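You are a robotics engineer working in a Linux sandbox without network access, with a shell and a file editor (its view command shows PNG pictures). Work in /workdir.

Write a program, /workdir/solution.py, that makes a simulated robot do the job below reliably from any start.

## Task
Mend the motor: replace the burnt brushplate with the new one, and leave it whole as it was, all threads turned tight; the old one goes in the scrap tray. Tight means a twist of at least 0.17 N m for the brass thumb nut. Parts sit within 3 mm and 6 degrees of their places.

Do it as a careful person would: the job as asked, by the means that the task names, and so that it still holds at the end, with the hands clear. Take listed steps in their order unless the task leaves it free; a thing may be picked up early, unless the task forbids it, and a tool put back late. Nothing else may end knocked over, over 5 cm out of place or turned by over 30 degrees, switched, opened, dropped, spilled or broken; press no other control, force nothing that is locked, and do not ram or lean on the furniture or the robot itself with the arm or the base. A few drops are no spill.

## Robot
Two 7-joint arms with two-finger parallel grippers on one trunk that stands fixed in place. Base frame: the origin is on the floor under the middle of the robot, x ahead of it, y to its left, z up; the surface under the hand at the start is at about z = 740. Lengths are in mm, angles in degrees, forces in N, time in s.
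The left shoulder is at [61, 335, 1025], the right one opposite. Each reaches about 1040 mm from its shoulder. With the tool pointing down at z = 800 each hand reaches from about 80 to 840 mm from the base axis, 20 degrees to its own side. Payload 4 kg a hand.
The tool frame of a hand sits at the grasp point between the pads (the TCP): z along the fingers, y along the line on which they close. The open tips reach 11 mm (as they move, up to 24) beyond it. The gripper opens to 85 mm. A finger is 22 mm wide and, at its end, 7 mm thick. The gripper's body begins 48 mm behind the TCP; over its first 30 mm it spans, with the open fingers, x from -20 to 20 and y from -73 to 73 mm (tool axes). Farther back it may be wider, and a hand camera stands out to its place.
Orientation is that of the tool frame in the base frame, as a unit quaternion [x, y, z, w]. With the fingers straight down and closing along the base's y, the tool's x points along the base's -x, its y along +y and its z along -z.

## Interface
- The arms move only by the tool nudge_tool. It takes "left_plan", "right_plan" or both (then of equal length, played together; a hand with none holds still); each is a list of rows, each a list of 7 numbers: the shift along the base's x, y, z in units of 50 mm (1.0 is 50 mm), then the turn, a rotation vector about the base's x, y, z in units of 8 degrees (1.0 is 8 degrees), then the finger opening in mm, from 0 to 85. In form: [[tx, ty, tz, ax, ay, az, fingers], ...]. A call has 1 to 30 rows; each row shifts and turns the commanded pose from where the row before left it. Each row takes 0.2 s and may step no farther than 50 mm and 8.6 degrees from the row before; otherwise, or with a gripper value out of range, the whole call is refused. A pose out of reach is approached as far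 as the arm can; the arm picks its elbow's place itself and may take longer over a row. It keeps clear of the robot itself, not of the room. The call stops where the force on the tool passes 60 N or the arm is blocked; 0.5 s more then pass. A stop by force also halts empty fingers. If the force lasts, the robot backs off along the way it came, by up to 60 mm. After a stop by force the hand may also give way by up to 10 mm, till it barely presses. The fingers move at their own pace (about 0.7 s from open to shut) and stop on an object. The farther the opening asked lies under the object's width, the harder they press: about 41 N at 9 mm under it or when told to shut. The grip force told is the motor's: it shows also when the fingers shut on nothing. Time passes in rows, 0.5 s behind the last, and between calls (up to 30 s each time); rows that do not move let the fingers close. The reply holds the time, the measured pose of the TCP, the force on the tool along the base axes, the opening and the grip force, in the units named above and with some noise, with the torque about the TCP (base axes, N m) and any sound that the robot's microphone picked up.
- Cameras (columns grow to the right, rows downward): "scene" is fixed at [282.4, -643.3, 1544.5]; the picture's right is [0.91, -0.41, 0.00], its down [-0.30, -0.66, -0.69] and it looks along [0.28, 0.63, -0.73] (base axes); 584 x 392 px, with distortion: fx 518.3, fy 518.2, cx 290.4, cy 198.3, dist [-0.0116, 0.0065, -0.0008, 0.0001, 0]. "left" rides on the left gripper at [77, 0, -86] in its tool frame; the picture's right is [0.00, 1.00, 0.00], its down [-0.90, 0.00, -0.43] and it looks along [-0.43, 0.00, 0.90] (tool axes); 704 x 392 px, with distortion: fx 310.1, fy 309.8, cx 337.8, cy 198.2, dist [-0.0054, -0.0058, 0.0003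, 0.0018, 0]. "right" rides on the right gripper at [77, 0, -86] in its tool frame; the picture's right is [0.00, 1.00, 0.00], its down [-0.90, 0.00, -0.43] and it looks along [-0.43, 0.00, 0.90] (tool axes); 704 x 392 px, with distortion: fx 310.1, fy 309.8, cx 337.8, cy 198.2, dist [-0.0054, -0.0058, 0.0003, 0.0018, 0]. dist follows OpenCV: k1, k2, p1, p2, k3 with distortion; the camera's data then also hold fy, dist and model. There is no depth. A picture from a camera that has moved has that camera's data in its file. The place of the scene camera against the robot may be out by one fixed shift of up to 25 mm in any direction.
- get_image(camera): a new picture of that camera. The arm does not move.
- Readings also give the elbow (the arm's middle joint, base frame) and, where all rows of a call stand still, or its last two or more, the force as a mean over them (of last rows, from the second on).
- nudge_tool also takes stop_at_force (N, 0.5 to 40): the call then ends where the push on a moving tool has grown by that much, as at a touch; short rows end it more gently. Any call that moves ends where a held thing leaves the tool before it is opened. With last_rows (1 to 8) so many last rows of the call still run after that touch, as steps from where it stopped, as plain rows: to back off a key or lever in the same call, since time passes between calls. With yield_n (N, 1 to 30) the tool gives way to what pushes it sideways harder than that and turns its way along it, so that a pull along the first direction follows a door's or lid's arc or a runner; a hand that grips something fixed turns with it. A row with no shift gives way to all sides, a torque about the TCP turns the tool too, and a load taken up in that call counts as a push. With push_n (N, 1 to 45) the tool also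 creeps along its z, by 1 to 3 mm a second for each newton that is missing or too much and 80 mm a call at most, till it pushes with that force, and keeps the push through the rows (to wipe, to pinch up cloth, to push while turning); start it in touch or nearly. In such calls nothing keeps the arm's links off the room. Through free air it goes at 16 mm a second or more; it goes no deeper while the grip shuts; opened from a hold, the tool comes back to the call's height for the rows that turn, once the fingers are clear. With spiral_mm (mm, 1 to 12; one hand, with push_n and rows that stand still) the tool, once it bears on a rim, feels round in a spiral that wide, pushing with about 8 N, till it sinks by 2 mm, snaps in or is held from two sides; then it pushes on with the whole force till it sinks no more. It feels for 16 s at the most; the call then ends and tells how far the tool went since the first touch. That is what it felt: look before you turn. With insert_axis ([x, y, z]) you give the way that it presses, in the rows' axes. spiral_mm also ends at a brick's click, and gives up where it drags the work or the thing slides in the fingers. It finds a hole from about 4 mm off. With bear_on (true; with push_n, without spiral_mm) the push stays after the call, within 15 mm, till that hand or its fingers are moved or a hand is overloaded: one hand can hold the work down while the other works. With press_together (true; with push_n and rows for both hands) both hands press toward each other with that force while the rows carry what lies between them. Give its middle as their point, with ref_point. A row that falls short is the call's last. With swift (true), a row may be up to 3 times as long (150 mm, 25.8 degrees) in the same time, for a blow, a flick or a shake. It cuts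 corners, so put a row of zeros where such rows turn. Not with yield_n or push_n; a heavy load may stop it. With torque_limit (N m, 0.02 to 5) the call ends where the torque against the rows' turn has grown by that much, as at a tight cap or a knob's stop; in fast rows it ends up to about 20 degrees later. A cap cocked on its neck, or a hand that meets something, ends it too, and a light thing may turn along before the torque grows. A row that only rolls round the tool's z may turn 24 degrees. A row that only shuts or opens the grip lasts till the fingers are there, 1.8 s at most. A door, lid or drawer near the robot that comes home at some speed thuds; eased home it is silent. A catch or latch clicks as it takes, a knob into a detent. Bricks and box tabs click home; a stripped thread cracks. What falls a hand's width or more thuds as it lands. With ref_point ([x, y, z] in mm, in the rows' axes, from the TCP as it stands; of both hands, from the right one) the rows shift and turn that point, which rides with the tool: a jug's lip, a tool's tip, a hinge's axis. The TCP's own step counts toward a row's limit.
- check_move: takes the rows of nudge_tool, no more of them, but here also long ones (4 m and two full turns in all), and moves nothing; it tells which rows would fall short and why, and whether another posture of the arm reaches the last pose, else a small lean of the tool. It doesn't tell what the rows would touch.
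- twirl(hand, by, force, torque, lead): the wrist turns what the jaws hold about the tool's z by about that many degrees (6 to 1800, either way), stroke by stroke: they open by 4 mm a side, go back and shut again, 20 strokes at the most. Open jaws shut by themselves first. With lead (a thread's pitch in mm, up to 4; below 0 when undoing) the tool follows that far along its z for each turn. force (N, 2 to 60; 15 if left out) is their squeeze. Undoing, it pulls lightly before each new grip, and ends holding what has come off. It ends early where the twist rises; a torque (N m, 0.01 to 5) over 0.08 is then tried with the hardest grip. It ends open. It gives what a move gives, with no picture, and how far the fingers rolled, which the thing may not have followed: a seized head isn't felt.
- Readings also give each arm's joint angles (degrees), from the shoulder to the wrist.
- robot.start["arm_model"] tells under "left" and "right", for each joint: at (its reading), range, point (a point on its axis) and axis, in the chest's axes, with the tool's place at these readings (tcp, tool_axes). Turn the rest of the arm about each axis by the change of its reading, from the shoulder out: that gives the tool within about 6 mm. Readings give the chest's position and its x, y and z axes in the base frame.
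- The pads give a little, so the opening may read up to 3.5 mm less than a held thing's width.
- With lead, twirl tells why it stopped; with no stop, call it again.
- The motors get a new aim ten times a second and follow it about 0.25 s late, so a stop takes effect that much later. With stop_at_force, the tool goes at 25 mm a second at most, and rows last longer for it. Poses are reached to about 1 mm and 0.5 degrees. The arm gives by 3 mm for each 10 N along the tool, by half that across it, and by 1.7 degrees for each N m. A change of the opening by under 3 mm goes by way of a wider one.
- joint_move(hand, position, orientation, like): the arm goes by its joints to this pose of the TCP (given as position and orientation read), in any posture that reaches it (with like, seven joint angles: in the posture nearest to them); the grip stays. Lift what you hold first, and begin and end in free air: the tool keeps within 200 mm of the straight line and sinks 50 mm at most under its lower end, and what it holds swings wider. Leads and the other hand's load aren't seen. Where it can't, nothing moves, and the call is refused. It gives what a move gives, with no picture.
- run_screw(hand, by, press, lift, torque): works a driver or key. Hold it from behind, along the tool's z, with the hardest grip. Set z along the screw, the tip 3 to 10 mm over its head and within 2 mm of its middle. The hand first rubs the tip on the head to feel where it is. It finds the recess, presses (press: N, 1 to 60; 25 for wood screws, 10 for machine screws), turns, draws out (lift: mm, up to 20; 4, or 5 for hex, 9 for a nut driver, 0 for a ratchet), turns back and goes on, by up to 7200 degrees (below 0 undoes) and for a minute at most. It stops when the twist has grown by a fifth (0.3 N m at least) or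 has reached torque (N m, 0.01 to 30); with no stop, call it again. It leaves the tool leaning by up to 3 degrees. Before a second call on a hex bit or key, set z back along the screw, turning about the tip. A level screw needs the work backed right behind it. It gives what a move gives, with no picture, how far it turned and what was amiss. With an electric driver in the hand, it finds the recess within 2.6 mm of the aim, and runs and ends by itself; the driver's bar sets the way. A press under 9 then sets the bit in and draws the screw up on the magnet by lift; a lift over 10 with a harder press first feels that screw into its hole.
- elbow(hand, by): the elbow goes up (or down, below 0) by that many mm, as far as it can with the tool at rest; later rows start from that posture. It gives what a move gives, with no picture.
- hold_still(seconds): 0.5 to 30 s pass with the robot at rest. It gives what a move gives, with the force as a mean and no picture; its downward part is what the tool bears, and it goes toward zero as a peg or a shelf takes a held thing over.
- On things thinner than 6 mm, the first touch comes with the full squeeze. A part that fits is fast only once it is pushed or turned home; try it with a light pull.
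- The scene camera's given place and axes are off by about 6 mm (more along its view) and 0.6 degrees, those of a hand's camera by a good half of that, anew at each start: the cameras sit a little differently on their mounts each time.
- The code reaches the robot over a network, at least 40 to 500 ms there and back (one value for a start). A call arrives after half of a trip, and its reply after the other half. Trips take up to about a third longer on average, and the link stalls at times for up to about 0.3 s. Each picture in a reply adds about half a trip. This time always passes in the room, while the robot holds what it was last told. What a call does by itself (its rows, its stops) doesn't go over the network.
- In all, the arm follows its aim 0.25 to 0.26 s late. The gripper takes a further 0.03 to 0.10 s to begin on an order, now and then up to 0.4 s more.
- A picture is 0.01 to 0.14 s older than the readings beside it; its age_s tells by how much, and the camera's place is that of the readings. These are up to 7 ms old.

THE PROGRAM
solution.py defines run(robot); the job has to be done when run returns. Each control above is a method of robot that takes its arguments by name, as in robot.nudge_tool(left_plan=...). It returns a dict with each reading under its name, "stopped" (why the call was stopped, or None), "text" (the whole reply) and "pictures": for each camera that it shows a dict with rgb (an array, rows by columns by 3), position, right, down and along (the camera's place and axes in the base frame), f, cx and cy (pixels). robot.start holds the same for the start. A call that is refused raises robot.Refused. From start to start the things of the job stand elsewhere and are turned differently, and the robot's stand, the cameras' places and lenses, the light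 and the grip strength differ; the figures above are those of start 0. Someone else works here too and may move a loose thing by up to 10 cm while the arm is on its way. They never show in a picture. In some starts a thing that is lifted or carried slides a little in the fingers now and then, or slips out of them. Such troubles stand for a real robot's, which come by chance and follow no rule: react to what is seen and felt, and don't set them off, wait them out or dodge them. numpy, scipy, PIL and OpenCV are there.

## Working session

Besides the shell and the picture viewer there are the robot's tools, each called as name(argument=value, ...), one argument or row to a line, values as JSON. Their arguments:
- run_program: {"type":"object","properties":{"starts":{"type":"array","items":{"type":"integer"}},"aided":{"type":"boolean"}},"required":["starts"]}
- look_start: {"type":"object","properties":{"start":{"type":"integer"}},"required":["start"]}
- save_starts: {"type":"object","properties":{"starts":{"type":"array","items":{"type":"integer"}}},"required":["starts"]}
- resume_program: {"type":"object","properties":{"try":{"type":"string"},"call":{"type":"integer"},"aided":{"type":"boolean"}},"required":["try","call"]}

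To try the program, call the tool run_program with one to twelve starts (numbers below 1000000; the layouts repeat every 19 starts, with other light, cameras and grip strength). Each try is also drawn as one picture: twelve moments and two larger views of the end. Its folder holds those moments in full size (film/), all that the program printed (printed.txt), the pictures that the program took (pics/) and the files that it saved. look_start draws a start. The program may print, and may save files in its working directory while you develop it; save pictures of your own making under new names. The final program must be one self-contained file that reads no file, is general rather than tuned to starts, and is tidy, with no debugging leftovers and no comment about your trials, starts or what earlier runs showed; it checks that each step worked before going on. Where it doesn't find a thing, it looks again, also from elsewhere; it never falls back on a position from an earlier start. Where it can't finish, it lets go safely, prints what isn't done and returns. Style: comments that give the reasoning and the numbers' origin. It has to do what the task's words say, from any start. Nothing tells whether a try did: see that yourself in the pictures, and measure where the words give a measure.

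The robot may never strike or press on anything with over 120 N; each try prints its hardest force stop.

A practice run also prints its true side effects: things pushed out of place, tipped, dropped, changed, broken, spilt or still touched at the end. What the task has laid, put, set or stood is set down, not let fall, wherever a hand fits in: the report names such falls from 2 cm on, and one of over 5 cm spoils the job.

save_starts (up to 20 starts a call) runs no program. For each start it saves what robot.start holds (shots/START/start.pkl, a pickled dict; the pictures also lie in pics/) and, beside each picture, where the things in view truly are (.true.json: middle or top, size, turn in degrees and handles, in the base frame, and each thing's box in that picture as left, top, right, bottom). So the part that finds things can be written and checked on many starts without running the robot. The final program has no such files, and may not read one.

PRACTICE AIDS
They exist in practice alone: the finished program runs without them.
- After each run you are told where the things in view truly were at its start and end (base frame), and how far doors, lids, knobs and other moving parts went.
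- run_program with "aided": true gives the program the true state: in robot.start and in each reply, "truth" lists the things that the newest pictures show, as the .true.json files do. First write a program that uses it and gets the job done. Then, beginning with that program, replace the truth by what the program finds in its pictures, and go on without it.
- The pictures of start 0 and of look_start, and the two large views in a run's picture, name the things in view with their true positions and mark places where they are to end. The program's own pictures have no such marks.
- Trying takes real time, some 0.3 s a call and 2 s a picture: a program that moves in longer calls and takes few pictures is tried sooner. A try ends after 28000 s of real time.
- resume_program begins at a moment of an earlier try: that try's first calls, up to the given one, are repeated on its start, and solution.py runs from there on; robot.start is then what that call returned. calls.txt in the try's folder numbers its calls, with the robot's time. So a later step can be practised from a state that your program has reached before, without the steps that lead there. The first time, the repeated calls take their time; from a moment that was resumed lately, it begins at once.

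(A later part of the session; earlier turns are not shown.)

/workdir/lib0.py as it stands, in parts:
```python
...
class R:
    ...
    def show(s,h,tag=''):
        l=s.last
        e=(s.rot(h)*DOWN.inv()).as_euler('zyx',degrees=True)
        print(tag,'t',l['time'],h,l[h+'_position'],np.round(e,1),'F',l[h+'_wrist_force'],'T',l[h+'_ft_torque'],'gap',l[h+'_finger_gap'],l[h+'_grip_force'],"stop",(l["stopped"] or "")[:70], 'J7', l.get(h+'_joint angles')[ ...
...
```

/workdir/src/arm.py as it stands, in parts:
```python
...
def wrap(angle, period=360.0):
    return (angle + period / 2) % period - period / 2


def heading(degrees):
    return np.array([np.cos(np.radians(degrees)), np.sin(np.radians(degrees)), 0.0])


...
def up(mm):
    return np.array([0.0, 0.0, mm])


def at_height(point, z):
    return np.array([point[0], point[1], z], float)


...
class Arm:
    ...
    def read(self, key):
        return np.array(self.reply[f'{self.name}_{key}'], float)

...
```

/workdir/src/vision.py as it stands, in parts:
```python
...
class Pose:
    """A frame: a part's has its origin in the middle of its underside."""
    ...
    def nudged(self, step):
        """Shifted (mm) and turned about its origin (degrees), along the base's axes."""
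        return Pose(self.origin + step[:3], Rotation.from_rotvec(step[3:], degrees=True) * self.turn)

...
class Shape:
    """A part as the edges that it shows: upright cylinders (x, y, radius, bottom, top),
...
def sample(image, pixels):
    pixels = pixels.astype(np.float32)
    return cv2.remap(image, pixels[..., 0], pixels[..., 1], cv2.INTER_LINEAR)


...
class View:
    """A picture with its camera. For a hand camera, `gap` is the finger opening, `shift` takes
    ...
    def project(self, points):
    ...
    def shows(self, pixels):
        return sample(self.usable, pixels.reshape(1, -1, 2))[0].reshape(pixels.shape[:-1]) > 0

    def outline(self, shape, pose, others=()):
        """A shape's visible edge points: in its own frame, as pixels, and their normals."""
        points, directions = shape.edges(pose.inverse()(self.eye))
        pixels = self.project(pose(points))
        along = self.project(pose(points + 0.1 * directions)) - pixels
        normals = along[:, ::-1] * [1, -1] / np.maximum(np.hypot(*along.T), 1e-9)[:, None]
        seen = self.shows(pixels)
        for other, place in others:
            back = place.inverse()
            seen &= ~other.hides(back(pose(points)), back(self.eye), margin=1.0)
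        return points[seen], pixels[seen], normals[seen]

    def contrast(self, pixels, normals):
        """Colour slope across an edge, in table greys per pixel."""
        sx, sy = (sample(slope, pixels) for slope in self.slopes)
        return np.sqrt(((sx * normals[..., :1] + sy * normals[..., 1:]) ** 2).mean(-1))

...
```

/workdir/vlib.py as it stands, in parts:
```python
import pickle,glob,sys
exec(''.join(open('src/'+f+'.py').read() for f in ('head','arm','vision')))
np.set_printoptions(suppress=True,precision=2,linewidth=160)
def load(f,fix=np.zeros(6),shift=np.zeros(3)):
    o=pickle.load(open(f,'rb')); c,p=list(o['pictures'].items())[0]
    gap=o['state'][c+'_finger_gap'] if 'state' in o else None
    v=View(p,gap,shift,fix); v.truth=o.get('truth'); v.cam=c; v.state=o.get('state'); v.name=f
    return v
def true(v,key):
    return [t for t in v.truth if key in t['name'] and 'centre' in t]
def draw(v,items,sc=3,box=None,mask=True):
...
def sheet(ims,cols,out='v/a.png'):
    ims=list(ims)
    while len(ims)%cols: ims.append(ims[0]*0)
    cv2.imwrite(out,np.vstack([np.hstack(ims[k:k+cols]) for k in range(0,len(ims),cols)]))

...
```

View /workdir/v/a.png

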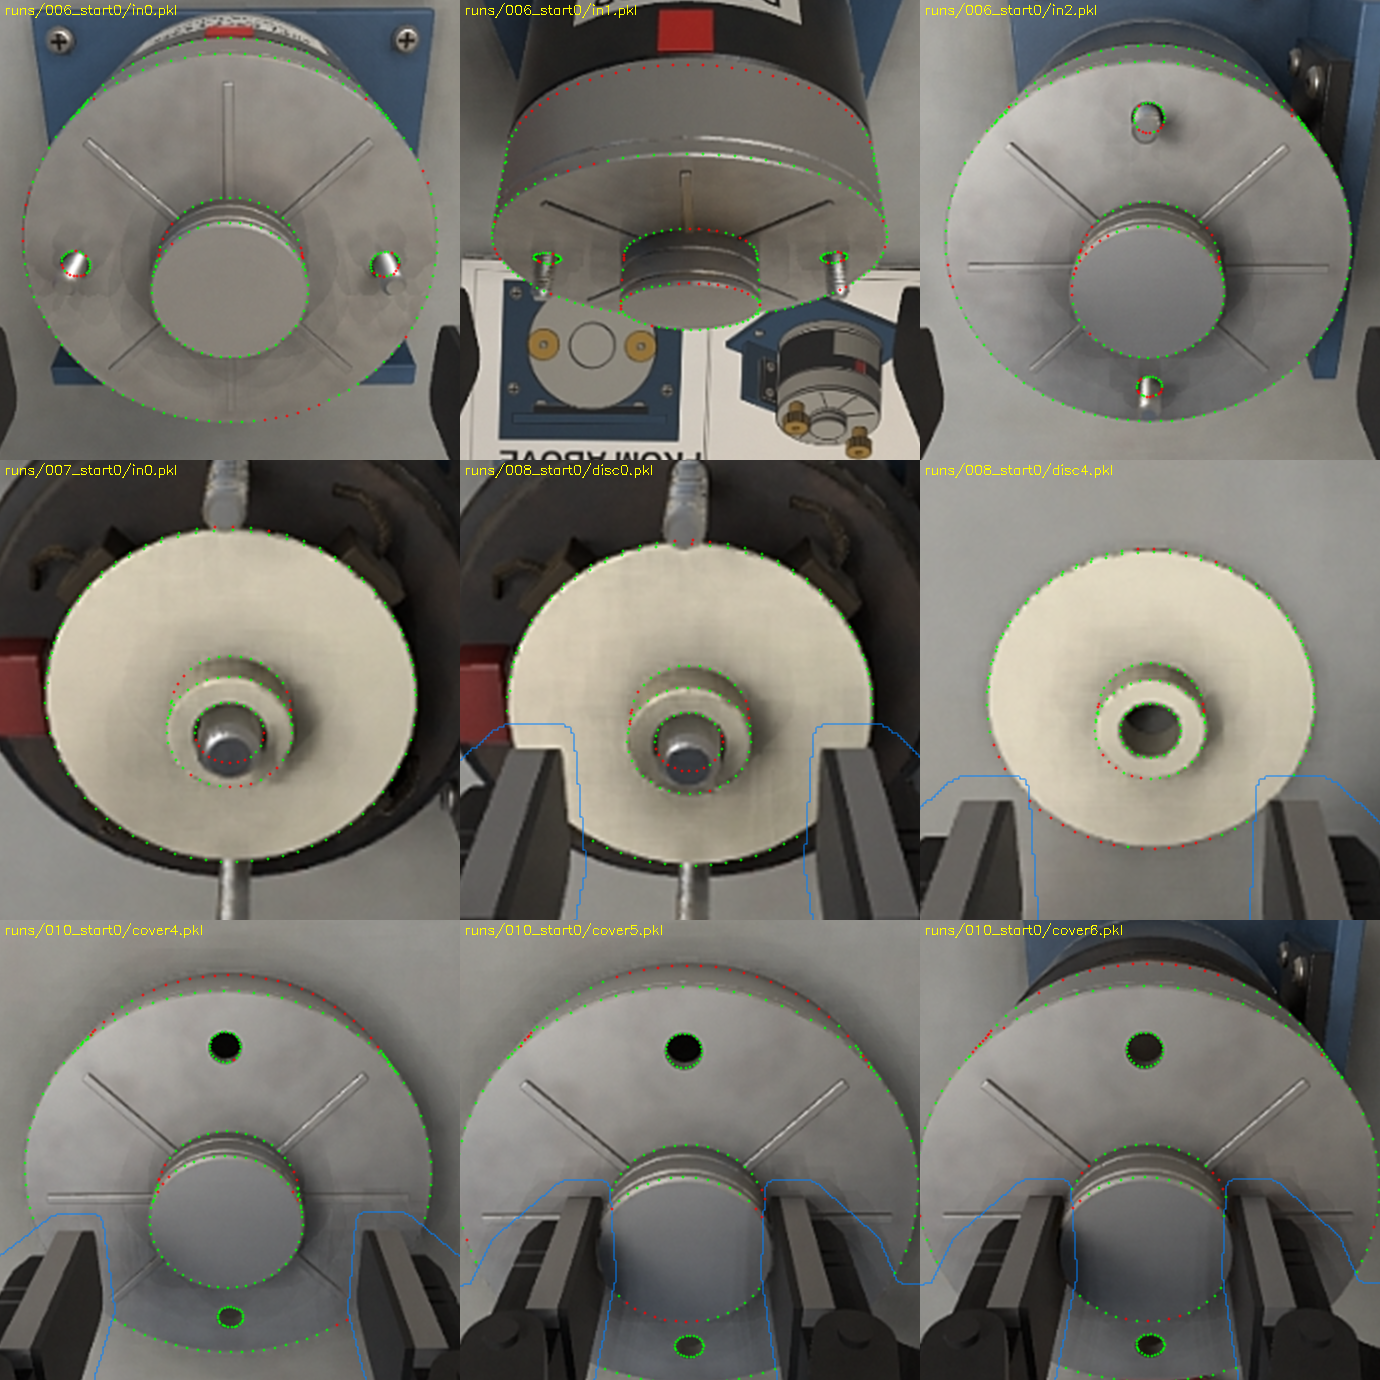

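```bash
cd /workdir && df -h . | tail -1 && cat > t6.py <<'E'
exec(open('vlib.py').read())
F=pickle.load(open('fixes.pkl','rb'))
def col(v,P):
    px=v.project(np.array(P,float)); ok=v.shows(px)
    if ok.sum()==0: return None
    c=np.median(sample(v.colour,px[ok][None])[0],0); return c
ring=lambda c,r,z:[at_height(c,z)+r*heading(a) for a in range(0,360,20)]
out={}
def add(k,c):
    if c is not None: out.setdefault(k,[]).append([c[0]/c[1],c[2]/c[1],c.mean()])
for s in range(19):
    o=pickle.load(open(f'shots/{s}/start.pkl','rb')); import json
    T={t['name']:t for c in ('scene','left','right') for t in json.load(open(f'shots/{s}/pics/000_{c}.true.json'))['things'] if 'centre' in t or 'tray' in t['name']}
    for c in ('left','right'):
        v=View(o['pictures'][c],85); t=T['scrap tray']; t=t.get('centre',t.get('top')); M=np.array(T['motor end cover']['centre']); N=T['new brushplate']
        if c=='right': add('tray',col(v,ring(t,20,744)))
        if c=='left': add('orange',col(v,[at_height(N['centre'],744)+r*heading(N['yaw']+a) for a in (0,90,180) for r in (22,26,30)]))
        add('blue',col(v,[at_height(M,746)+[-60,y,0] for y in (-40,-30,30,40)]))
        add('table',col(v,ring(M+[-170,-30,0],10,740)))
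for s in (1,2,4,8,9):
    for n in range(6):
        v=load(f'runs/013_start{s}/m{n}.pkl',*F[s])
        for t in true(v,'nut'): add('brass' if n!=3 else 'brass_hl',col(v,ring(t['centre'],8,863)))
        add('cover',col(v,ring(true(v,'cover')[0]['centre'],10,851)))
    v=load(f'runs/013_start{s}/p1.pkl',*F[s]); N=true(v,'new')[0]
    add('block',col(v,ring(np.array(N['centre'])+36*heading(N['yaw']-90),2,755)))
    add('holder',col(v,[at_height(N['centre'],755)+26*heading(N['yaw']+a) for a in (45,135,225,315)]))
for f in ['007_start0/in0','007_start0/in1','008_start0/disc0','008_start0/disc4','008_start0/bare0']:
    v=load(f'runs/{f}.pkl',*F[0]); t=true(v,'disc')[0]; add('disc',col(v,ring(t['centre'],22,t['centre'][2]-3)))
for f in ['008_start0/old0','008_start0/old1','008_start0/old3']:
    v=load(f'runs/{f}.pkl',*F[0]); N=true(v,'burnt')[0]; z=N['centre'][2]
    add('burnt',col(v,[at_height(N['centre'],z-3)+r*heading(N['yaw']+a) for a in (0,90,180) for r in (22,26,30)]))
    add('oldblock',col(v,ring(np.array(N['centre'])+36*heading(N['yaw']-90),2,z+7)))
for k,a in out.items():
    a=np.array(a); print(f'{k:9} n={len(a):3} r/g',np.percentile(a[:,0],[0,10,50,90,100]),'b/g',np.percentile(a[:,1],[0,10,50,90,100]),'v',np.percentile(a[:,2],[0,50,100]))
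E
python3 t6.py
```

```text
/dev/vda        252G  1.7G   80G   2% /
orange    n= 19 r/g [1.56 1.62 1.65 1.69 1.7 ] b/g [0.48 0.54 0.58 0.65 0.69] v [0.48 0.55 0.63]
blue      n= 38 r/g [0.93 0.95 0.98 1.   1.  ] b/g [0.99 1.   1.02 1.08 1.11] v [0.57 0.77 0.95]
table     n= 38 r/g [0.94 0.97 0.99 1.   1.01] b/g [1.   1.   1.02 1.06 1.09] v [0.9  1.   1.26]
tray      n= 19 r/g [2.48 2.78 3.09 3.24 3.27] b/g [0.84 0.87 0.89 0.92 0.94] v [0.5  0.57 0.78]
brass     n= 50 r/g [1.16 1.27 1.31 1.33 1.33] b/g [0.37 0.38 0.4  0.44 0.51] v [0.38 0.56 0.68]
cover     n= 30 r/g [0.95 0.99 1.03 1.04 1.04] b/g [0.96 0.97 0.98 1.04 1.04] v [0.73 0.88 1.6 ]
brass_hl  n= 10 r/g [0.91 0.93 1.08 1.21 1.22] b/g [0.46 0.47 0.71 1.06 1.08] v [0.92 1.22 1.94]
block     n=  5 r/g [3.35 3.42 3.58 3.71 3.74] b/g [0.87 0.87 0.9  0.91 0.91] v [0.58 0.59 0.64]
holder    n=  5 r/g [1.31 1.31 1.31 1.33 1.33] b/g [0.38 0.39 0.4  0.41 0.41] v [0.53 0.58 0.61]
disc      n=  5 r/g [1.03 1.03 1.03 1.04 1.04] b/g [0.93 0.93 0.93 0.93 0.93] v [1.19 1.25 1.39]
burnt     n=  3 r/g [1.03 1.03 1.04 1.04 1.04] b/g [1.   1.   1.   1.01 1.01] v [0.23 0.26 0.31]
oldblock  n=  3 r/g [2.58 2.63 2.82 2.87 2.89] b/g [0.93 0.93 0.95 0.98 0.98] v [0.4  0.4  0.46]
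```

```bash
cd /workdir && python3 - <<'E'
s=open('src/vision.py').read()
i=s.index('    def contrast(self'); 
s=s[:i]+'''    def colours(self, points):
        """Colours at the points that the picture shows."""
        pixels = self.project(np.reshape(points, (1, -1, 3)))
        return sample(self.colour, pixels)[self.shows(pixels)]

    def plan(self, centre, span, cell=1.0):
        """A square of the level plane through `centre`: its points, their colours, and which show."""
        steps = np.arange(-span, span + cell / 2, cell)
        points = np.stack([*np.meshgrid(steps, steps, indexing='ij'), np.zeros((len(steps),) * 2)], -1) + centre
        pixels = self.project(points)
        return points, sample(self.colour, pixels), self.shows(pixels)

    def snap(self, pixels, normals, reach):
        """For each point the offset along its normal to the best edge, and its weight."""
        offsets = np.arange(-reach - 1, reach + 1.01, 0.5)
        sx, sy = (sample(slope, pixels[:, None] + offsets[:, None] * normals[:, None]) for slope in self.slopes)
        across = ((sx * normals[:, :1, None] + sy * normals[:, 1:, None]) ** 2).mean(-1)
        square = (across / ((sx * sx + sy * sy).mean(-1) + 1e-12))[:, 1:-1]    # 1 where the edge runs as expected
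        before, here, after = np.sqrt([across[:, :-2], across[:, 1:-1], across[:, 2:]])
        merit = np.sqrt(here) * square * ((here >= before) & (here > after)) * np.exp(-(offsets[1:-1] / reach) ** 2)
        best = np.arange(len(pixels)), merit.argmax(1)
        bend = np.minimum(before[best] - 2 * here[best] + after[best], -1e-9)
        offset = offsets[1:-1][best[1]] + np.clip(0.25 * (before[best] - after[best]) / bend, -0.5, 0.5)
        clear = np.clip((here[best] - FAINT) / (CLEAR - FAINT), 0, 1)
        return offset, (merit[best] > 0) * clear * np.clip((square[best] - 0.6) / 0.3, 0, 1)

    def fit(self, shape, pose, slack, others=(), reaches=(5, 3, 2, 2)):
        """Moves a pose till the shape's edges lie on the picture's. `slack` tells how far it is
        likely to be off: x, y, z in mm, then the turns about them in degrees. Returns the pose
        and the share of edge points that were found within a pixel."""
        slack, step = np.array(slack, float), np.zeros(6)
        for reach in (*reaches, 0):
            now = pose.nudged(step * slack)
            points, pixels, normals = self.outline(shape, now, others)
            if len(points) < 25:
                return now, 0.0
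            offset, weight = self.snap(pixels, normals, reach or 2)
            if not reach:
                return now, float(np.mean(np.sqrt(weight) * (np.abs(offset) < 1.0)))
            # Points far from their edge may have caught another one, so they count less.
            weight = np.sqrt(weight / (1 + (offset / (0.3 * reach)) ** 2))
            moved = [self.project(pose.nudged((step + 0.01 * k) * slack)(points)) - pixels for k in np.eye(6)]
            slopes = (np.array(moved) * normals).sum(-1).T * weight[:, None] / 0.01
            step = step + np.linalg.solve(slopes.T @ slopes + np.eye(6), slopes.T @ (offset * weight) - step)

    def circles(self, centre, span, radius, count=6):
        """Places near `centre` where a level circle of this radius shows best."""
        points, colour, shown = self.plan(centre, span + radius + 3)
        colour = cv2.GaussianBlur(colour, (0, 0), 0.8)
        gx, gy = np.gradient(colour, axis=(0, 1))
        xx, yy, xy = (gx * gx).mean(-1), (gy * gy).mean(-1), (gx * gy).mean(-1)
        scale = cv2.erode(shown.astype(np.uint8), np.ones((5, 5))) / (xx + yy + (2 * FAINT) ** 2)
        x, y = np.mgrid[(slice(-int(radius) - 3, int(radius) + 4),) * 2]
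        ring, twice = np.exp(-(np.hypot(x, y) - radius) ** 2 / 1.5), 2 * np.arctan2(y, x)
        score = (cv2.filter2D(((xx - yy) * scale).astype(np.float32), -1, ring * np.cos(twice))
                 + cv2.filter2D((2 * xy * scale).astype(np.float32), -1, ring * np.sin(twice))) / ring.sum()
        peaks = ((score == cv2.dilate(score, np.ones((7, 7)))) & (score > 0.15)
                 & (np.linalg.norm(points - centre, axis=-1) <= span))
        return points[peaks][np.argsort(-score[peaks])[:count]]

    def patches(self, centre, span, tint, least, cell=2.0):
        """Points of each patch of a colour, of at least that many square mm, on a level plane."""
        points, colour, shown = self.plan(centre, span, cell)
        mask = cv2.morphologyEx((has_tint(colour, tint) & shown).astype(np.uint8), cv2.MORPH_CLOSE, np.ones((3, 3)))
        count, labels, stats, _ = cv2.connectedComponentsWithStats(mask)
        return [points[labels == k] for k in range(1, count) if stats[k, cv2.CC_STAT_AREA] * cell ** 2 >= least]


FAINT, CLEAR = 0.006, 0.035     # colour slopes (table greys a pixel) of its mottling and of a clear edge

# Ranges of red/green, blue/green and brightness, the table being (1, 1, 1).
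TINTS = {'red': ((2.1, 99), (0.55, 1.6), (0.15, 9)), 'orange': ((1.42, 2.1), (0, 0.82), (0.2, 9)),
         'brass': ((1.02, 1.47), (0, 0.66), (0.12, 9)), 'blue': ((0, 0.82), (1.14, 9), (0.12, 9)),
         'cream': ((0.95, 1.15), (0.78, 1.02), (0.95, 9)), 'grey': ((0.85, 1.15), (0.86, 1.22), (0.4, 9)),
         'black': ((0.7, 1.5), (0.6, 1.4), (0, 0.48)), 'glare': ((0.8, 1.3), (0, 1.2), (1.15, 9))}


def has_tint(colour, tint):
    green = np.maximum(colour[..., 1], 1e-3)
    measures = colour[..., 0] / green, colour[..., 2] / green, colour.mean(-1)
    return np.all([(low <= m) & (m <= high) for m, (low, high) in zip(measures, TINTS[tint])], axis=0)
'''
s=s.replace("return sample(self.usable, pixels.reshape(1, -1, 2))[0].reshape(pixels.shape[:-1]) > 0","return sample(self.usable, pixels) > 0")
s=s.replace("seen = self.shows(pixels)\n","seen = self.shows(pixels[None])[0]\n")
open('src/vision.py','w').write(s)
s=open('vlib.py').read()
s=s.replace("('head','arm','vision')","('head','arm','vision','parts')").replace("v.shows(px)","v.shows(px[None])[0]")
open('vlib.py','w').write(s)
E
cat > src/parts.py <<'E'
# -------------------------------------------------------------------------- parts
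# Sizes were measured in the hand camera's pictures and by touch. Each part's own frame is
# as it sits in the motor: the studs on y, the plate's red block on -x.

STUDS = (-38.0, 38.0)
BOSS_TOP, NUT_TOP, STUD_TOP = 110.6, 123.0, 107.0      # over the table
PITCH = 1.0                                            # of the studs' thread


def rectangle(direction, inner, outer, half_width, z):
    out, side = heading(direction), half_width * heading(direction + 90)
    corners = [r * out + s * side + up(z) for r, s in ((inner, -1), (outer, -1), (outer, 1), (inner, 1))]
    return list(zip(corners, corners[1:] + corners[:1]))


def ring_points(radius, z):
    return np.array([radius * heading(a) + up(z) for a in range(0, 360, 15)])


NUT = Shape([(0, 0, 7.0, 0, 14.8), (0, 0, 12.25, 14.8, 26)], [(0, 0, 3.18, 26), (0, 0, 3.18, 0)])
COVER = Shape([(0, 0, 50.45, 0, 24.7), (0, 0, 17.7, 24.7, 38.6)], [(0, y, 3.5, 24.7) for y in STUDS])
DISC = Shape([(0, 0, 31, 0, 1.4), (0, 0, 9.9, 1.4, 10)], [(0, 0, 5.8, 10)])
PLATE = Shape([(0, 0, 44.2, 0, 4)], [(0, 0, 15, 4)] + [(0, y, 3.4, 4) for y in STUDS],
              [line for a in (45, 135, 225, 315) for line in rectangle(a, 17.7, 34, 6.2, 15)]
              + rectangle(180, 31, 41, 8, 15))
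BODY = Shape([(0, 0, 50, 0, 72)])


class Part:
    """What all loose parts share. The class attributes of each kind are:
    rim (radius and height of its plainest circle), face (points of its main colour), tints,
    width (between the pads), opening (to get round it), hold (TCP over its underside),
    grips (yaws of the hand against its own), seat (its underside over the table, in the
    motor) and entry (how far over its seat it meets the studs or the shaft)."""

    def __init__(self, name, pose, home=None):
        self.name, self.pose, self.home = name, pose, home
        self.held = None        # its pose in the tool frame while it is held

    def coloured(self, view, pose):
        colours = view.colours(pose(self.face))
        return len(colours) >= 8 and np.any([has_tint(colours, tint) for tint in self.tints], axis=0).mean() > 0.45

    def turned(self, view, origin):
        """The pose at this place, with the yaw that the picture shows."""
        return Pose(origin, yaw=self.pose.yaw)

    def search(self, view, near, span, others=()):
        """The part's pose, if it stands on the level of `near` within `span` of it, or None."""
        radius, z = self.rim
        fits = []
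        for centre in view.circles(near + up(z), span, radius):
            if self.coloured(view, Pose(centre - up(z))):
                fits.append(view.fit(self.shape, self.turned(view, centre - up(z)), [3, 3, 0, 0, 0, self.yaw_slack], others))
        pose, support = max(fits, key=lambda found: found[1], default=(None, 0.0))
        return pose if support >= self.least_support else None

    def is_home(self):
        return np.linalg.norm(self.pose.origin - self.home.origin) < 2.5 and self.pose.tilt < 4


class Nut(Part):
    shape, rim, face, tints = NUT, (12.25, 26), ring_points(8, 26), ('brass', 'glare')
    # The fingertips stay 1.5 mm over the cover's boss, which they sweep across.
    width, opening, hold, grips = 24.5, 38.0, 39.0, range(0, 360, 30)
    seat, entry, yaw_slack, least_support = 97.0, 10.0, 0, 0.5


class Cover(Part):
    shape, rim, face, tints = COVER, (50.45, 24.7), ring_points(30, 24.7), ('grey',)
    # Held by the boss, the fingers square to the studs: both holes then stay in view.
    width, opening, hold, grips = 36.0, 54.0, 50.3, (-90, 90)
    seat, entry, yaw_slack, least_support = 72.0, 14.0, 4, 0.45

    def turned(self, view, origin):
        yaws = self.pose.yaw + np.arange(-90, 90, 1.5)
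        holes = np.array([[origin + y * heading(a + 90) + up(24.7) for y in STUDS] for a in yaws])
        pixels = view.project(holes)
        dark = np.where(view.shows(pixels), sample(view.colour, pixels).mean(-1), 0.8).sum(1)
        return Pose(origin, yaw=yaws[cv2.blur(dark[:, None], (1, 3)).argmin()])


class Disc(Part):
    shape, rim, face, tints = DISC, (31.0, 1.4), ring_points(22, 1.4), ('cream',)
    width, opening, hold, grips = 20.0, 36.0, 26.5, (-90, 90)
    seat, entry, yaw_slack, least_support = 90.0, 17.0, 0, 0.5


class Plate(Part):
    shape, rim, face, tints = PLATE, (44.2, 4), ring_points(40.5, 4), ('orange',)
    # Held by the outer faces of two opposite brush holders.
    width, opening, hold, grips = 68.0, 80.0, 22.0, (-135, -45, 45, 135)
    seat, entry, yaw_slack, least_support = 75.0, 32.0, 5, 0.45

    def turned(self, view, origin):
        yaws = np.arange(0, 360, 3.0)
        block = np.array([[origin - 36 * heading(a + b) + up(15) for b in (-9, -3, 3, 9)] for a in yaws])
        colours = sample(view.colour, view.project(block))
        redness = np.minimum(colours[..., 0] / np.maximum(colours[..., 1], 0.02), 2.6) * (colours[..., 2] > 0.7 * colours[..., 1])
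        return Pose(origin, yaw=yaws[redness.sum(1).argmax()])


class BurntPlate(Plate):
    tints, least_support = ('black',), 0.25
E
cat > t7.py <<'E'
exec(open('vlib.py').read())
import time
F=pickle.load(open('fixes.pkl','rb'))
K={'nut':(Nut,13),'cover':(Cover,19.5),'disc':(Disc,5),'new':(Plate,7.5),'burnt':(BurntPlate,7.5)}
fs=sorted(glob.glob('runs/00[89]*/*.pkl')+glob.glob('runs/010*/*.pkl')+glob.glob('runs/013_start[12489]/[mp][013].pkl'))
for f in fs:
    s=int(f.split('start')[1].split('/')[0]); v=load(f,*F[s]); out=[]
    for k,(C,h) in K.items():
        for t in true(v,k):
            if t['tilt']>5 or (k in('disc','burnt') and any(abs(c['centre'][2]-831)<3 for c in true(v,'cover'))): continue
            c=np.array(t['centre'])-up(h); c[2]=min((740,744,812,815,830,837,c[2]+.01),key=lambda z:abs(z-c[2])-(1 if z==int(z) else 0))
            px=v.project(c); 
            if not(40<px[0]<660 and 30<px[1]<300): continue
            part=C(k,Pose(c,yaw=t['yaw']+90+20*(k=='cover'))); t0=time.time()
            p=part.search(v,c+[20,-15,0],28 if k=='nut' else 100)
            sup=v.fit(part.shape,p or Pose(c,yaw=t['yaw']+90),[1,1,0,0,0,1],reaches=(2,))[1]
            out.append(f"{k}@{c[2]:.0f} "+(f"{p.origin[:2]-c[:2]} {wrap(p.yaw-t['yaw']-90):.1f}" if p else 'MISS')+f" s{sup:.2f}")
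    print(f[5:],' | '.join(out))
E
python3 t7.py
```

```text
008_start0/bare0.pkl nut@740 [0.24 0.54] 0.0 s0.93 | disc@740 [ 0.19 -0.22] 0.0 s0.79
008_start0/bare1.pkl 
008_start0/disc0.pkl nut@740 [0.01 0.8 ] 0.0 s0.94 | disc@830 [-0.45  0.32] 0.0 s0.85 | burnt@815 MISS s0.44
008_start0/disc1.pkl nut@740 [0.12 0.8 ] 0.0 s0.91 | disc@830 [-0.06  0.32] 0.0 s0.79 | burnt@815 [-2.58  7.5 ] 9.1 s0.28
008_start0/disc2.pkl nut@740 [0.31 1.05] 0.0 s0.91 | disc@854 [-0.73  0.48] 0.0 s0.92 | burnt@815 MISS s0.38
008_start0/disc3.pkl nut@740 [0.14 0.08] 0.0 s0.95 | disc@750 [-0.36  0.4 ] 0.0 s0.92
008_start0/disc4.pkl nut@740 [-0.04  0.44] 0.0 s0.83 | disc@740 [-0.47 -0.14] 0.0 s0.94
008_start0/new0.pkl new@740 [-0.98 -0.17] -0.4 s0.76
008_start0/new1.pkl new@740 [-0.77 -0.74] -1.6 s0.51
008_start0/new2.pkl new@853 MISS s0.49
008_start0/new3.pkl nut@740 [-0.43  0.34] 0.0 s0.94 | new@855 [ 0.02 -0.02] 0.1 s0.64
008_start0/old0.pkl nut@740 [-0.3   0.42] 0.0 s0.95 | burnt@815 [-1.42  1.36] -3.8 s0.35
008_start0/old1.pkl nut@740 [-0.5  0.2] 0.0 s0.92 | burnt@815 [-2.21  1.65] 0.4 s0.36
008_start0/old2.pkl nut@740 [-0.23  0.22] 0.0 s0.90 | burnt@815 [-1.83  0.72] 0.1 s0.35
008_start0/old3.pkl nut@740 [-0.4   0.53] 0.0 s0.94 | burnt@855 [-0.69  0.69] -0.3 s0.53
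008_start0/old4.pkl burnt@744 [-1.17  1.31] -0.0 s0.83
009_start0/disc5.pkl nut@740 [0.01 1.  ] 0.0 s0.93 | disc@854 [-0.16  0.26] 0.0 s0.91 | new@815 [-1.05  0.99] -1.0 s0.51
009_start0/disc6.pkl nut@740 [-0.12  0.61] 0.0 s0.92 | disc@837 [-0.64  0.29] 0.0 s0.85 | new@815 [-0.85  0.77] -0.4 s0.46
009_start0/new4.pkl nut@740 [-0.49  0.55] 0.0 s0.94 | new@852 [-1.09  0.91] -0.9 s0.50
009_start0/new5.pkl nut@740 [-0.5   0.18] 0.0 s0.89 | new@815 [-1.17  0.53] -0.1 s0.47
009_start0/new6.pkl nut@740 [-0.2   0.55] 0.0 s0.94 | new@815 [-1.1   0.53] -0.4 s0.61
010_start0/cover4.pkl cover@740 [0.   0.08] 0.2 s0.87
010_start0/cover5.pkl cover@740 [0.22 0.32] 0.2 s0.87
010_start0/cover6.pkl nut@740 [-0.2   0.73] 0.0 s0.92 | cover@854 [ 0.07 -0.06] 0.3 s0.87 | disc@830 MISS s0.06 | new@815 MISS s0.06
010_start0/cover7.pkl nut@740 [0.27 0.94] 0.0 s0.91 | cover@815 [0.3  0.26] -6.6 s0.62 | disc@830 MISS s0.09 | new@815 MISS s0.05
010_start0/cover8.pkl nut@740 [0.18 0.77] 0.0 s0.91 | cover@812 [-0.16  0.27] -4.9 s0.75 | new@815 MISS s0.06
010_start0/disc6.pkl nut@740 [0.05 0.69] 0.0 s0.89 | disc@830 [-0.05 -0.51] 0.0 s0.80 | new@815 [-0.02  1.14] -0.6 s0.50
010_start0/disc7.pkl nut@740 [-0.03  0.62] 0.0 s0.93 | disc@830 [-0.09 -0.4 ] 0.0 s0.84 | new@815 [-0.11  0.99] -0.5 s0.51
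010_start0/nut0.pkl nut@740 [-0.1   0.18] 0.0 s0.89
010_start0/nut1.pkl nut@740 [-0.03 -0.43] 0.0 s0.87
010_start0/nut2.pkl nut@854 [-0.02 -0.57] 0.0 s0.83 | cover@812 [-0.24  0.36] 11.0 s0.71 | new@815 MISS s0.14
010_start0/nut3.pkl nut@843 [ 0.49 -0.24] 0.0 s0.88 | cover@812 [-0.13  0.38] -0.4 s0.77 | new@815 MISS s0.11
010_start0/nut4.pkl nut@842 [0.11 0.81] 0.0 s0.87 | cover@812 [0.07 0.43] -1.8 s0.68 | new@815 MISS s0.14
013_start1/m0.pkl nut@837 [0.02 0.28] 0.0 s0.96 | nut@837 [0.03 0.19] 0.0 s0.97 | cover@812 [-0.16  0.33] 4.8 s0.65 | new@740 [-0.31 -0.04] 0.4 s0.71
013_start1/m1.pkl nut@837 [0.05 0.31] 0.0 s0.94 | nut@837 [0.01 0.23] 0.0 s0.94 | cover@812 [-0.17  0.38] 4.5 s0.64 | new@740 [-0.37  0.05] 0.5 s0.74
013_start1/m3.pkl nut@837 [-0.17  0.35] 0.0 s0.87 | nut@837 [0.02 0.28] 0.0 s0.92 | cover@812 [-0.16  0.48] -1.3 s0.57 | new@740 MISS s0.72
013_start1/p0.pkl nut@837 [-0.05  0.6 ] 0.0 s0.93 | cover@812 [-0.44  1.11] 3.8 s0.69 | new@740 [-0.59  0.46] 0.4 s0.90
013_start1/p1.pkl new@740 [-0.78  0.5 ] 0.4 s0.88
013_start2/m0.pkl nut@837 [-0.09 -0.13] 0.0 s0.96 | nut@837 [-0.15 -0.22] 0.0 s0.96 | cover@812 [-0.2 -0.1] 5.1 s0.68 | new@740 [ 0.48 -0.59] 0.3 s0.80
013_start2/m1.pkl nut@837 [ 0.   -0.16] 0.0 s0.93 | nut@837 [-0.02 -0.12] 0.0 s0.91 | cover@812 [-0.03 -0.09] 4.6 s0.67 | new@740 [ 0.72 -0.81] -2.9 s0.59
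013_start2/m3.pkl nut@837 [-0.06 -0.12] 0.0 s0.92 | nut@837 [-0.08 -0.17] 0.0 s0.96 | cover@812 [-0.34 -0.35] 1.1 s0.63 | new@740 [ 0.88 -1.69] -1.2 s0.73
013_start2/p0.pkl nut@837 [ 0.03 -0.15] 0.0 s0.93 | cover@812 [-0.25  0.33] 4.0 s0.62 | new@740 [ 0.4  -0.04] 0.3 s0.93
013_start2/p1.pkl new@740 [0.26 0.1 ] 0.4 s0.90
013_start4/m0.pkl nut@837 [0.05 0.41] 0.0 s0.96 | nut@837 [0.08 0.24] 0.0 s0.95 | cover@812 [-0.11  0.39] 4.7 s0.63 | new@740 [-0.   -0.47] 0.2 s0.76
013_start4/m1.pkl nut@837 [-0.09  0.4 ] 0.0 s0.94 | nut@837 [-0.06  0.28] 0.0 s0.94 | cover@812 [-0.28  0.38] -1.4 s0.65 | new@740 [-0.13 -0.87] -0.2 s0.68
013_start4/m3.pkl nut@837 [0.04 0.33] 0.0 s0.84 | nut@837 [0.18 0.24] 0.0 s0.94 | cover@812 [0.15 0.57] -1.5 s0.57 | new@740 [1.15 0.41] 0.2 s0.78
013_start4/p0.pkl nut@837 [0.15 0.28] 0.0 s0.94 | cover@812 [-0.13  0.51] -0.5 s0.65 | new@740 [-0.23  0.33] 0.3 s0.92
013_start4/p1.pkl nut@837 MISS s0.84 | cover@812 MISS s0.47 | new@740 [-0.16  0.48] 0.1 s0.92
013_start8/m0.pkl nut@837 [-0.07  0.41] 0.0 s0.94 | nut@837 [-0.05  0.35] 0.0 s0.98 | cover@812 [-0.22  0.49] 4.9 s0.68
013_start8/m1.pkl nut@837 [0.1  0.37] 0.0 s0.93 | nut@837 [0.02 0.3 ] 0.0 s0.94 | cover@812 [-0.03  0.43] 4.7 s0.64
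013_start8/m3.pkl nut@837 [-0.19  0.32] 0.0 s0.91 | nut@837 [-0.03  0.32] 0.0 s0.97 | cover@812 [-0.32  0.54] 0.0 s0.57 | new@740 MISS s0.72
013_start8/p0.pkl new@740 [-0.24 -0.19] -0.2 s0.93
013_start8/p1.pkl new@740 [-0.65  0.02] -0.3 s0.91
013_start9/m0.pkl nut@837 [0.01 0.21] 0.0 s0.97 | nut@837 [0.04 0.13] 0.0 s0.98 | cover@812 [-0.06  0.26] 5.0 s0.69 | new@740 [-0.28 -0.89] -0.1 s0.79
013_start9/m1.pkl nut@837 [0.05 0.23] 0.0 s0.90 | nut@837 [0.08 0.1 ] 0.0 s0.96 | cover@812 [-0.09  0.18] -4.5 s0.67 | new@740 [-0.33 -0.75] -0.2 s0.75
013_start9/m3.pkl nut@837 [-0.06  0.37] 0.0 s0.95 | nut@837 [-0.06  0.21] 0.0 s0.96 | cover@812 [-0.2   0.49] -0.7 s0.64 | new@740 [ 0.52 -0.62] -0.4 s0.76
013_start9/p0.pkl nut@837 [-0.05 -0.02] 0.0 s0.84 | cover@812 [-0.13  0.13] 5.5 s0.70 | new@740 [-0.35 -0.55] 0.0 s0.91
013_start9/p1.pkl nut@837 MISS s0.76 | new@740 [-0.12 -0.37] -0.1 s0.87
```

```bash
cd /workdir && cat > t8.py <<'E'
exec(open('vlib.py').read())
F=pickle.load(open('fixes.pkl','rb')); ims=[]; items=[]
for f,k in [('008_start0/new0','new'),('008_start0/new1','new'),('009_start0/new4','new'),('009_start0/new6','new'),('008_start0/old1','burnt'),('013_start8/p1','new')]:
    s=int(f.split('start')[1].split('/')[0]); v=load(f'runs/{f}.pkl',*F[s]); t=true(v,k)[0]
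    p,sup=v.fit(PLATE,Pose(np.array(t['centre'])-up(7.3),yaw=t['yaw']+90),[3,3,3,2,2,3]); print(f,t['centre'],t['yaw'],t['foot_top_z'],t['size'],p.origin,p.yaw,p.turn.as_rotvec(degrees=True),sup)
    ims.append(draw(v,[(PLATE,p)],2.6 if s==0 else 4,640))
sheet(ims,3)
E
python3 t8.py
```

```text
008_start0/new0 [519.0, 130.0, 747.0] -38.0 [740.0, 755.0] [87.0, 87.0, 15.0] [518.13 129.84 740.16] 52.394931080621596 [ 0.56  0.89 52.39] 0.812674615411657
008_start0/new1 [519.0, 131.0, 748.0] -38.0 [740.0, 755.0] [87.0, 87.0, 15.0] [518.66 130.32 740.12] 52.17354712708967 [ 0.46  0.96 52.17] 0.7463749979377197
009_start0/new4 [636.0, -50.0, 859.0] -92.0 [851.0, 867.0] [87.0, 87.0, 15.0] [635.   -49.29 851.88] -1.6151632907767877 [ 1.16  0.54 -1.62] 0.6827966783707545
009_start0/new6 [636.0, -50.0, 822.0] -90.0 [815.0, 830.0] [87.0, 87.0, 15.0] [634.91 -49.46 815.19] -0.22230447887966168 [ 0.32  0.51 -0.22] 0.6156607165287227
008_start0/old1 [635.0, -50.0, 822.0] -90.0 [815.0, 830.0] [87.0, 87.0, 15.0] [634.64 -49.81 814.7 ] 0.34814583527123016 [ 0.92 -0.16  0.35] 0.4171866686660862
013_start8/p1 [537.0, 55.0, 747.0] 58.0 [740.0, 755.0] [87.0, 87.0, 15.0] [536.31  55.   740.12] 147.89402074848005 [  0.53  -0.08 147.89] 0.9122882145689915
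```

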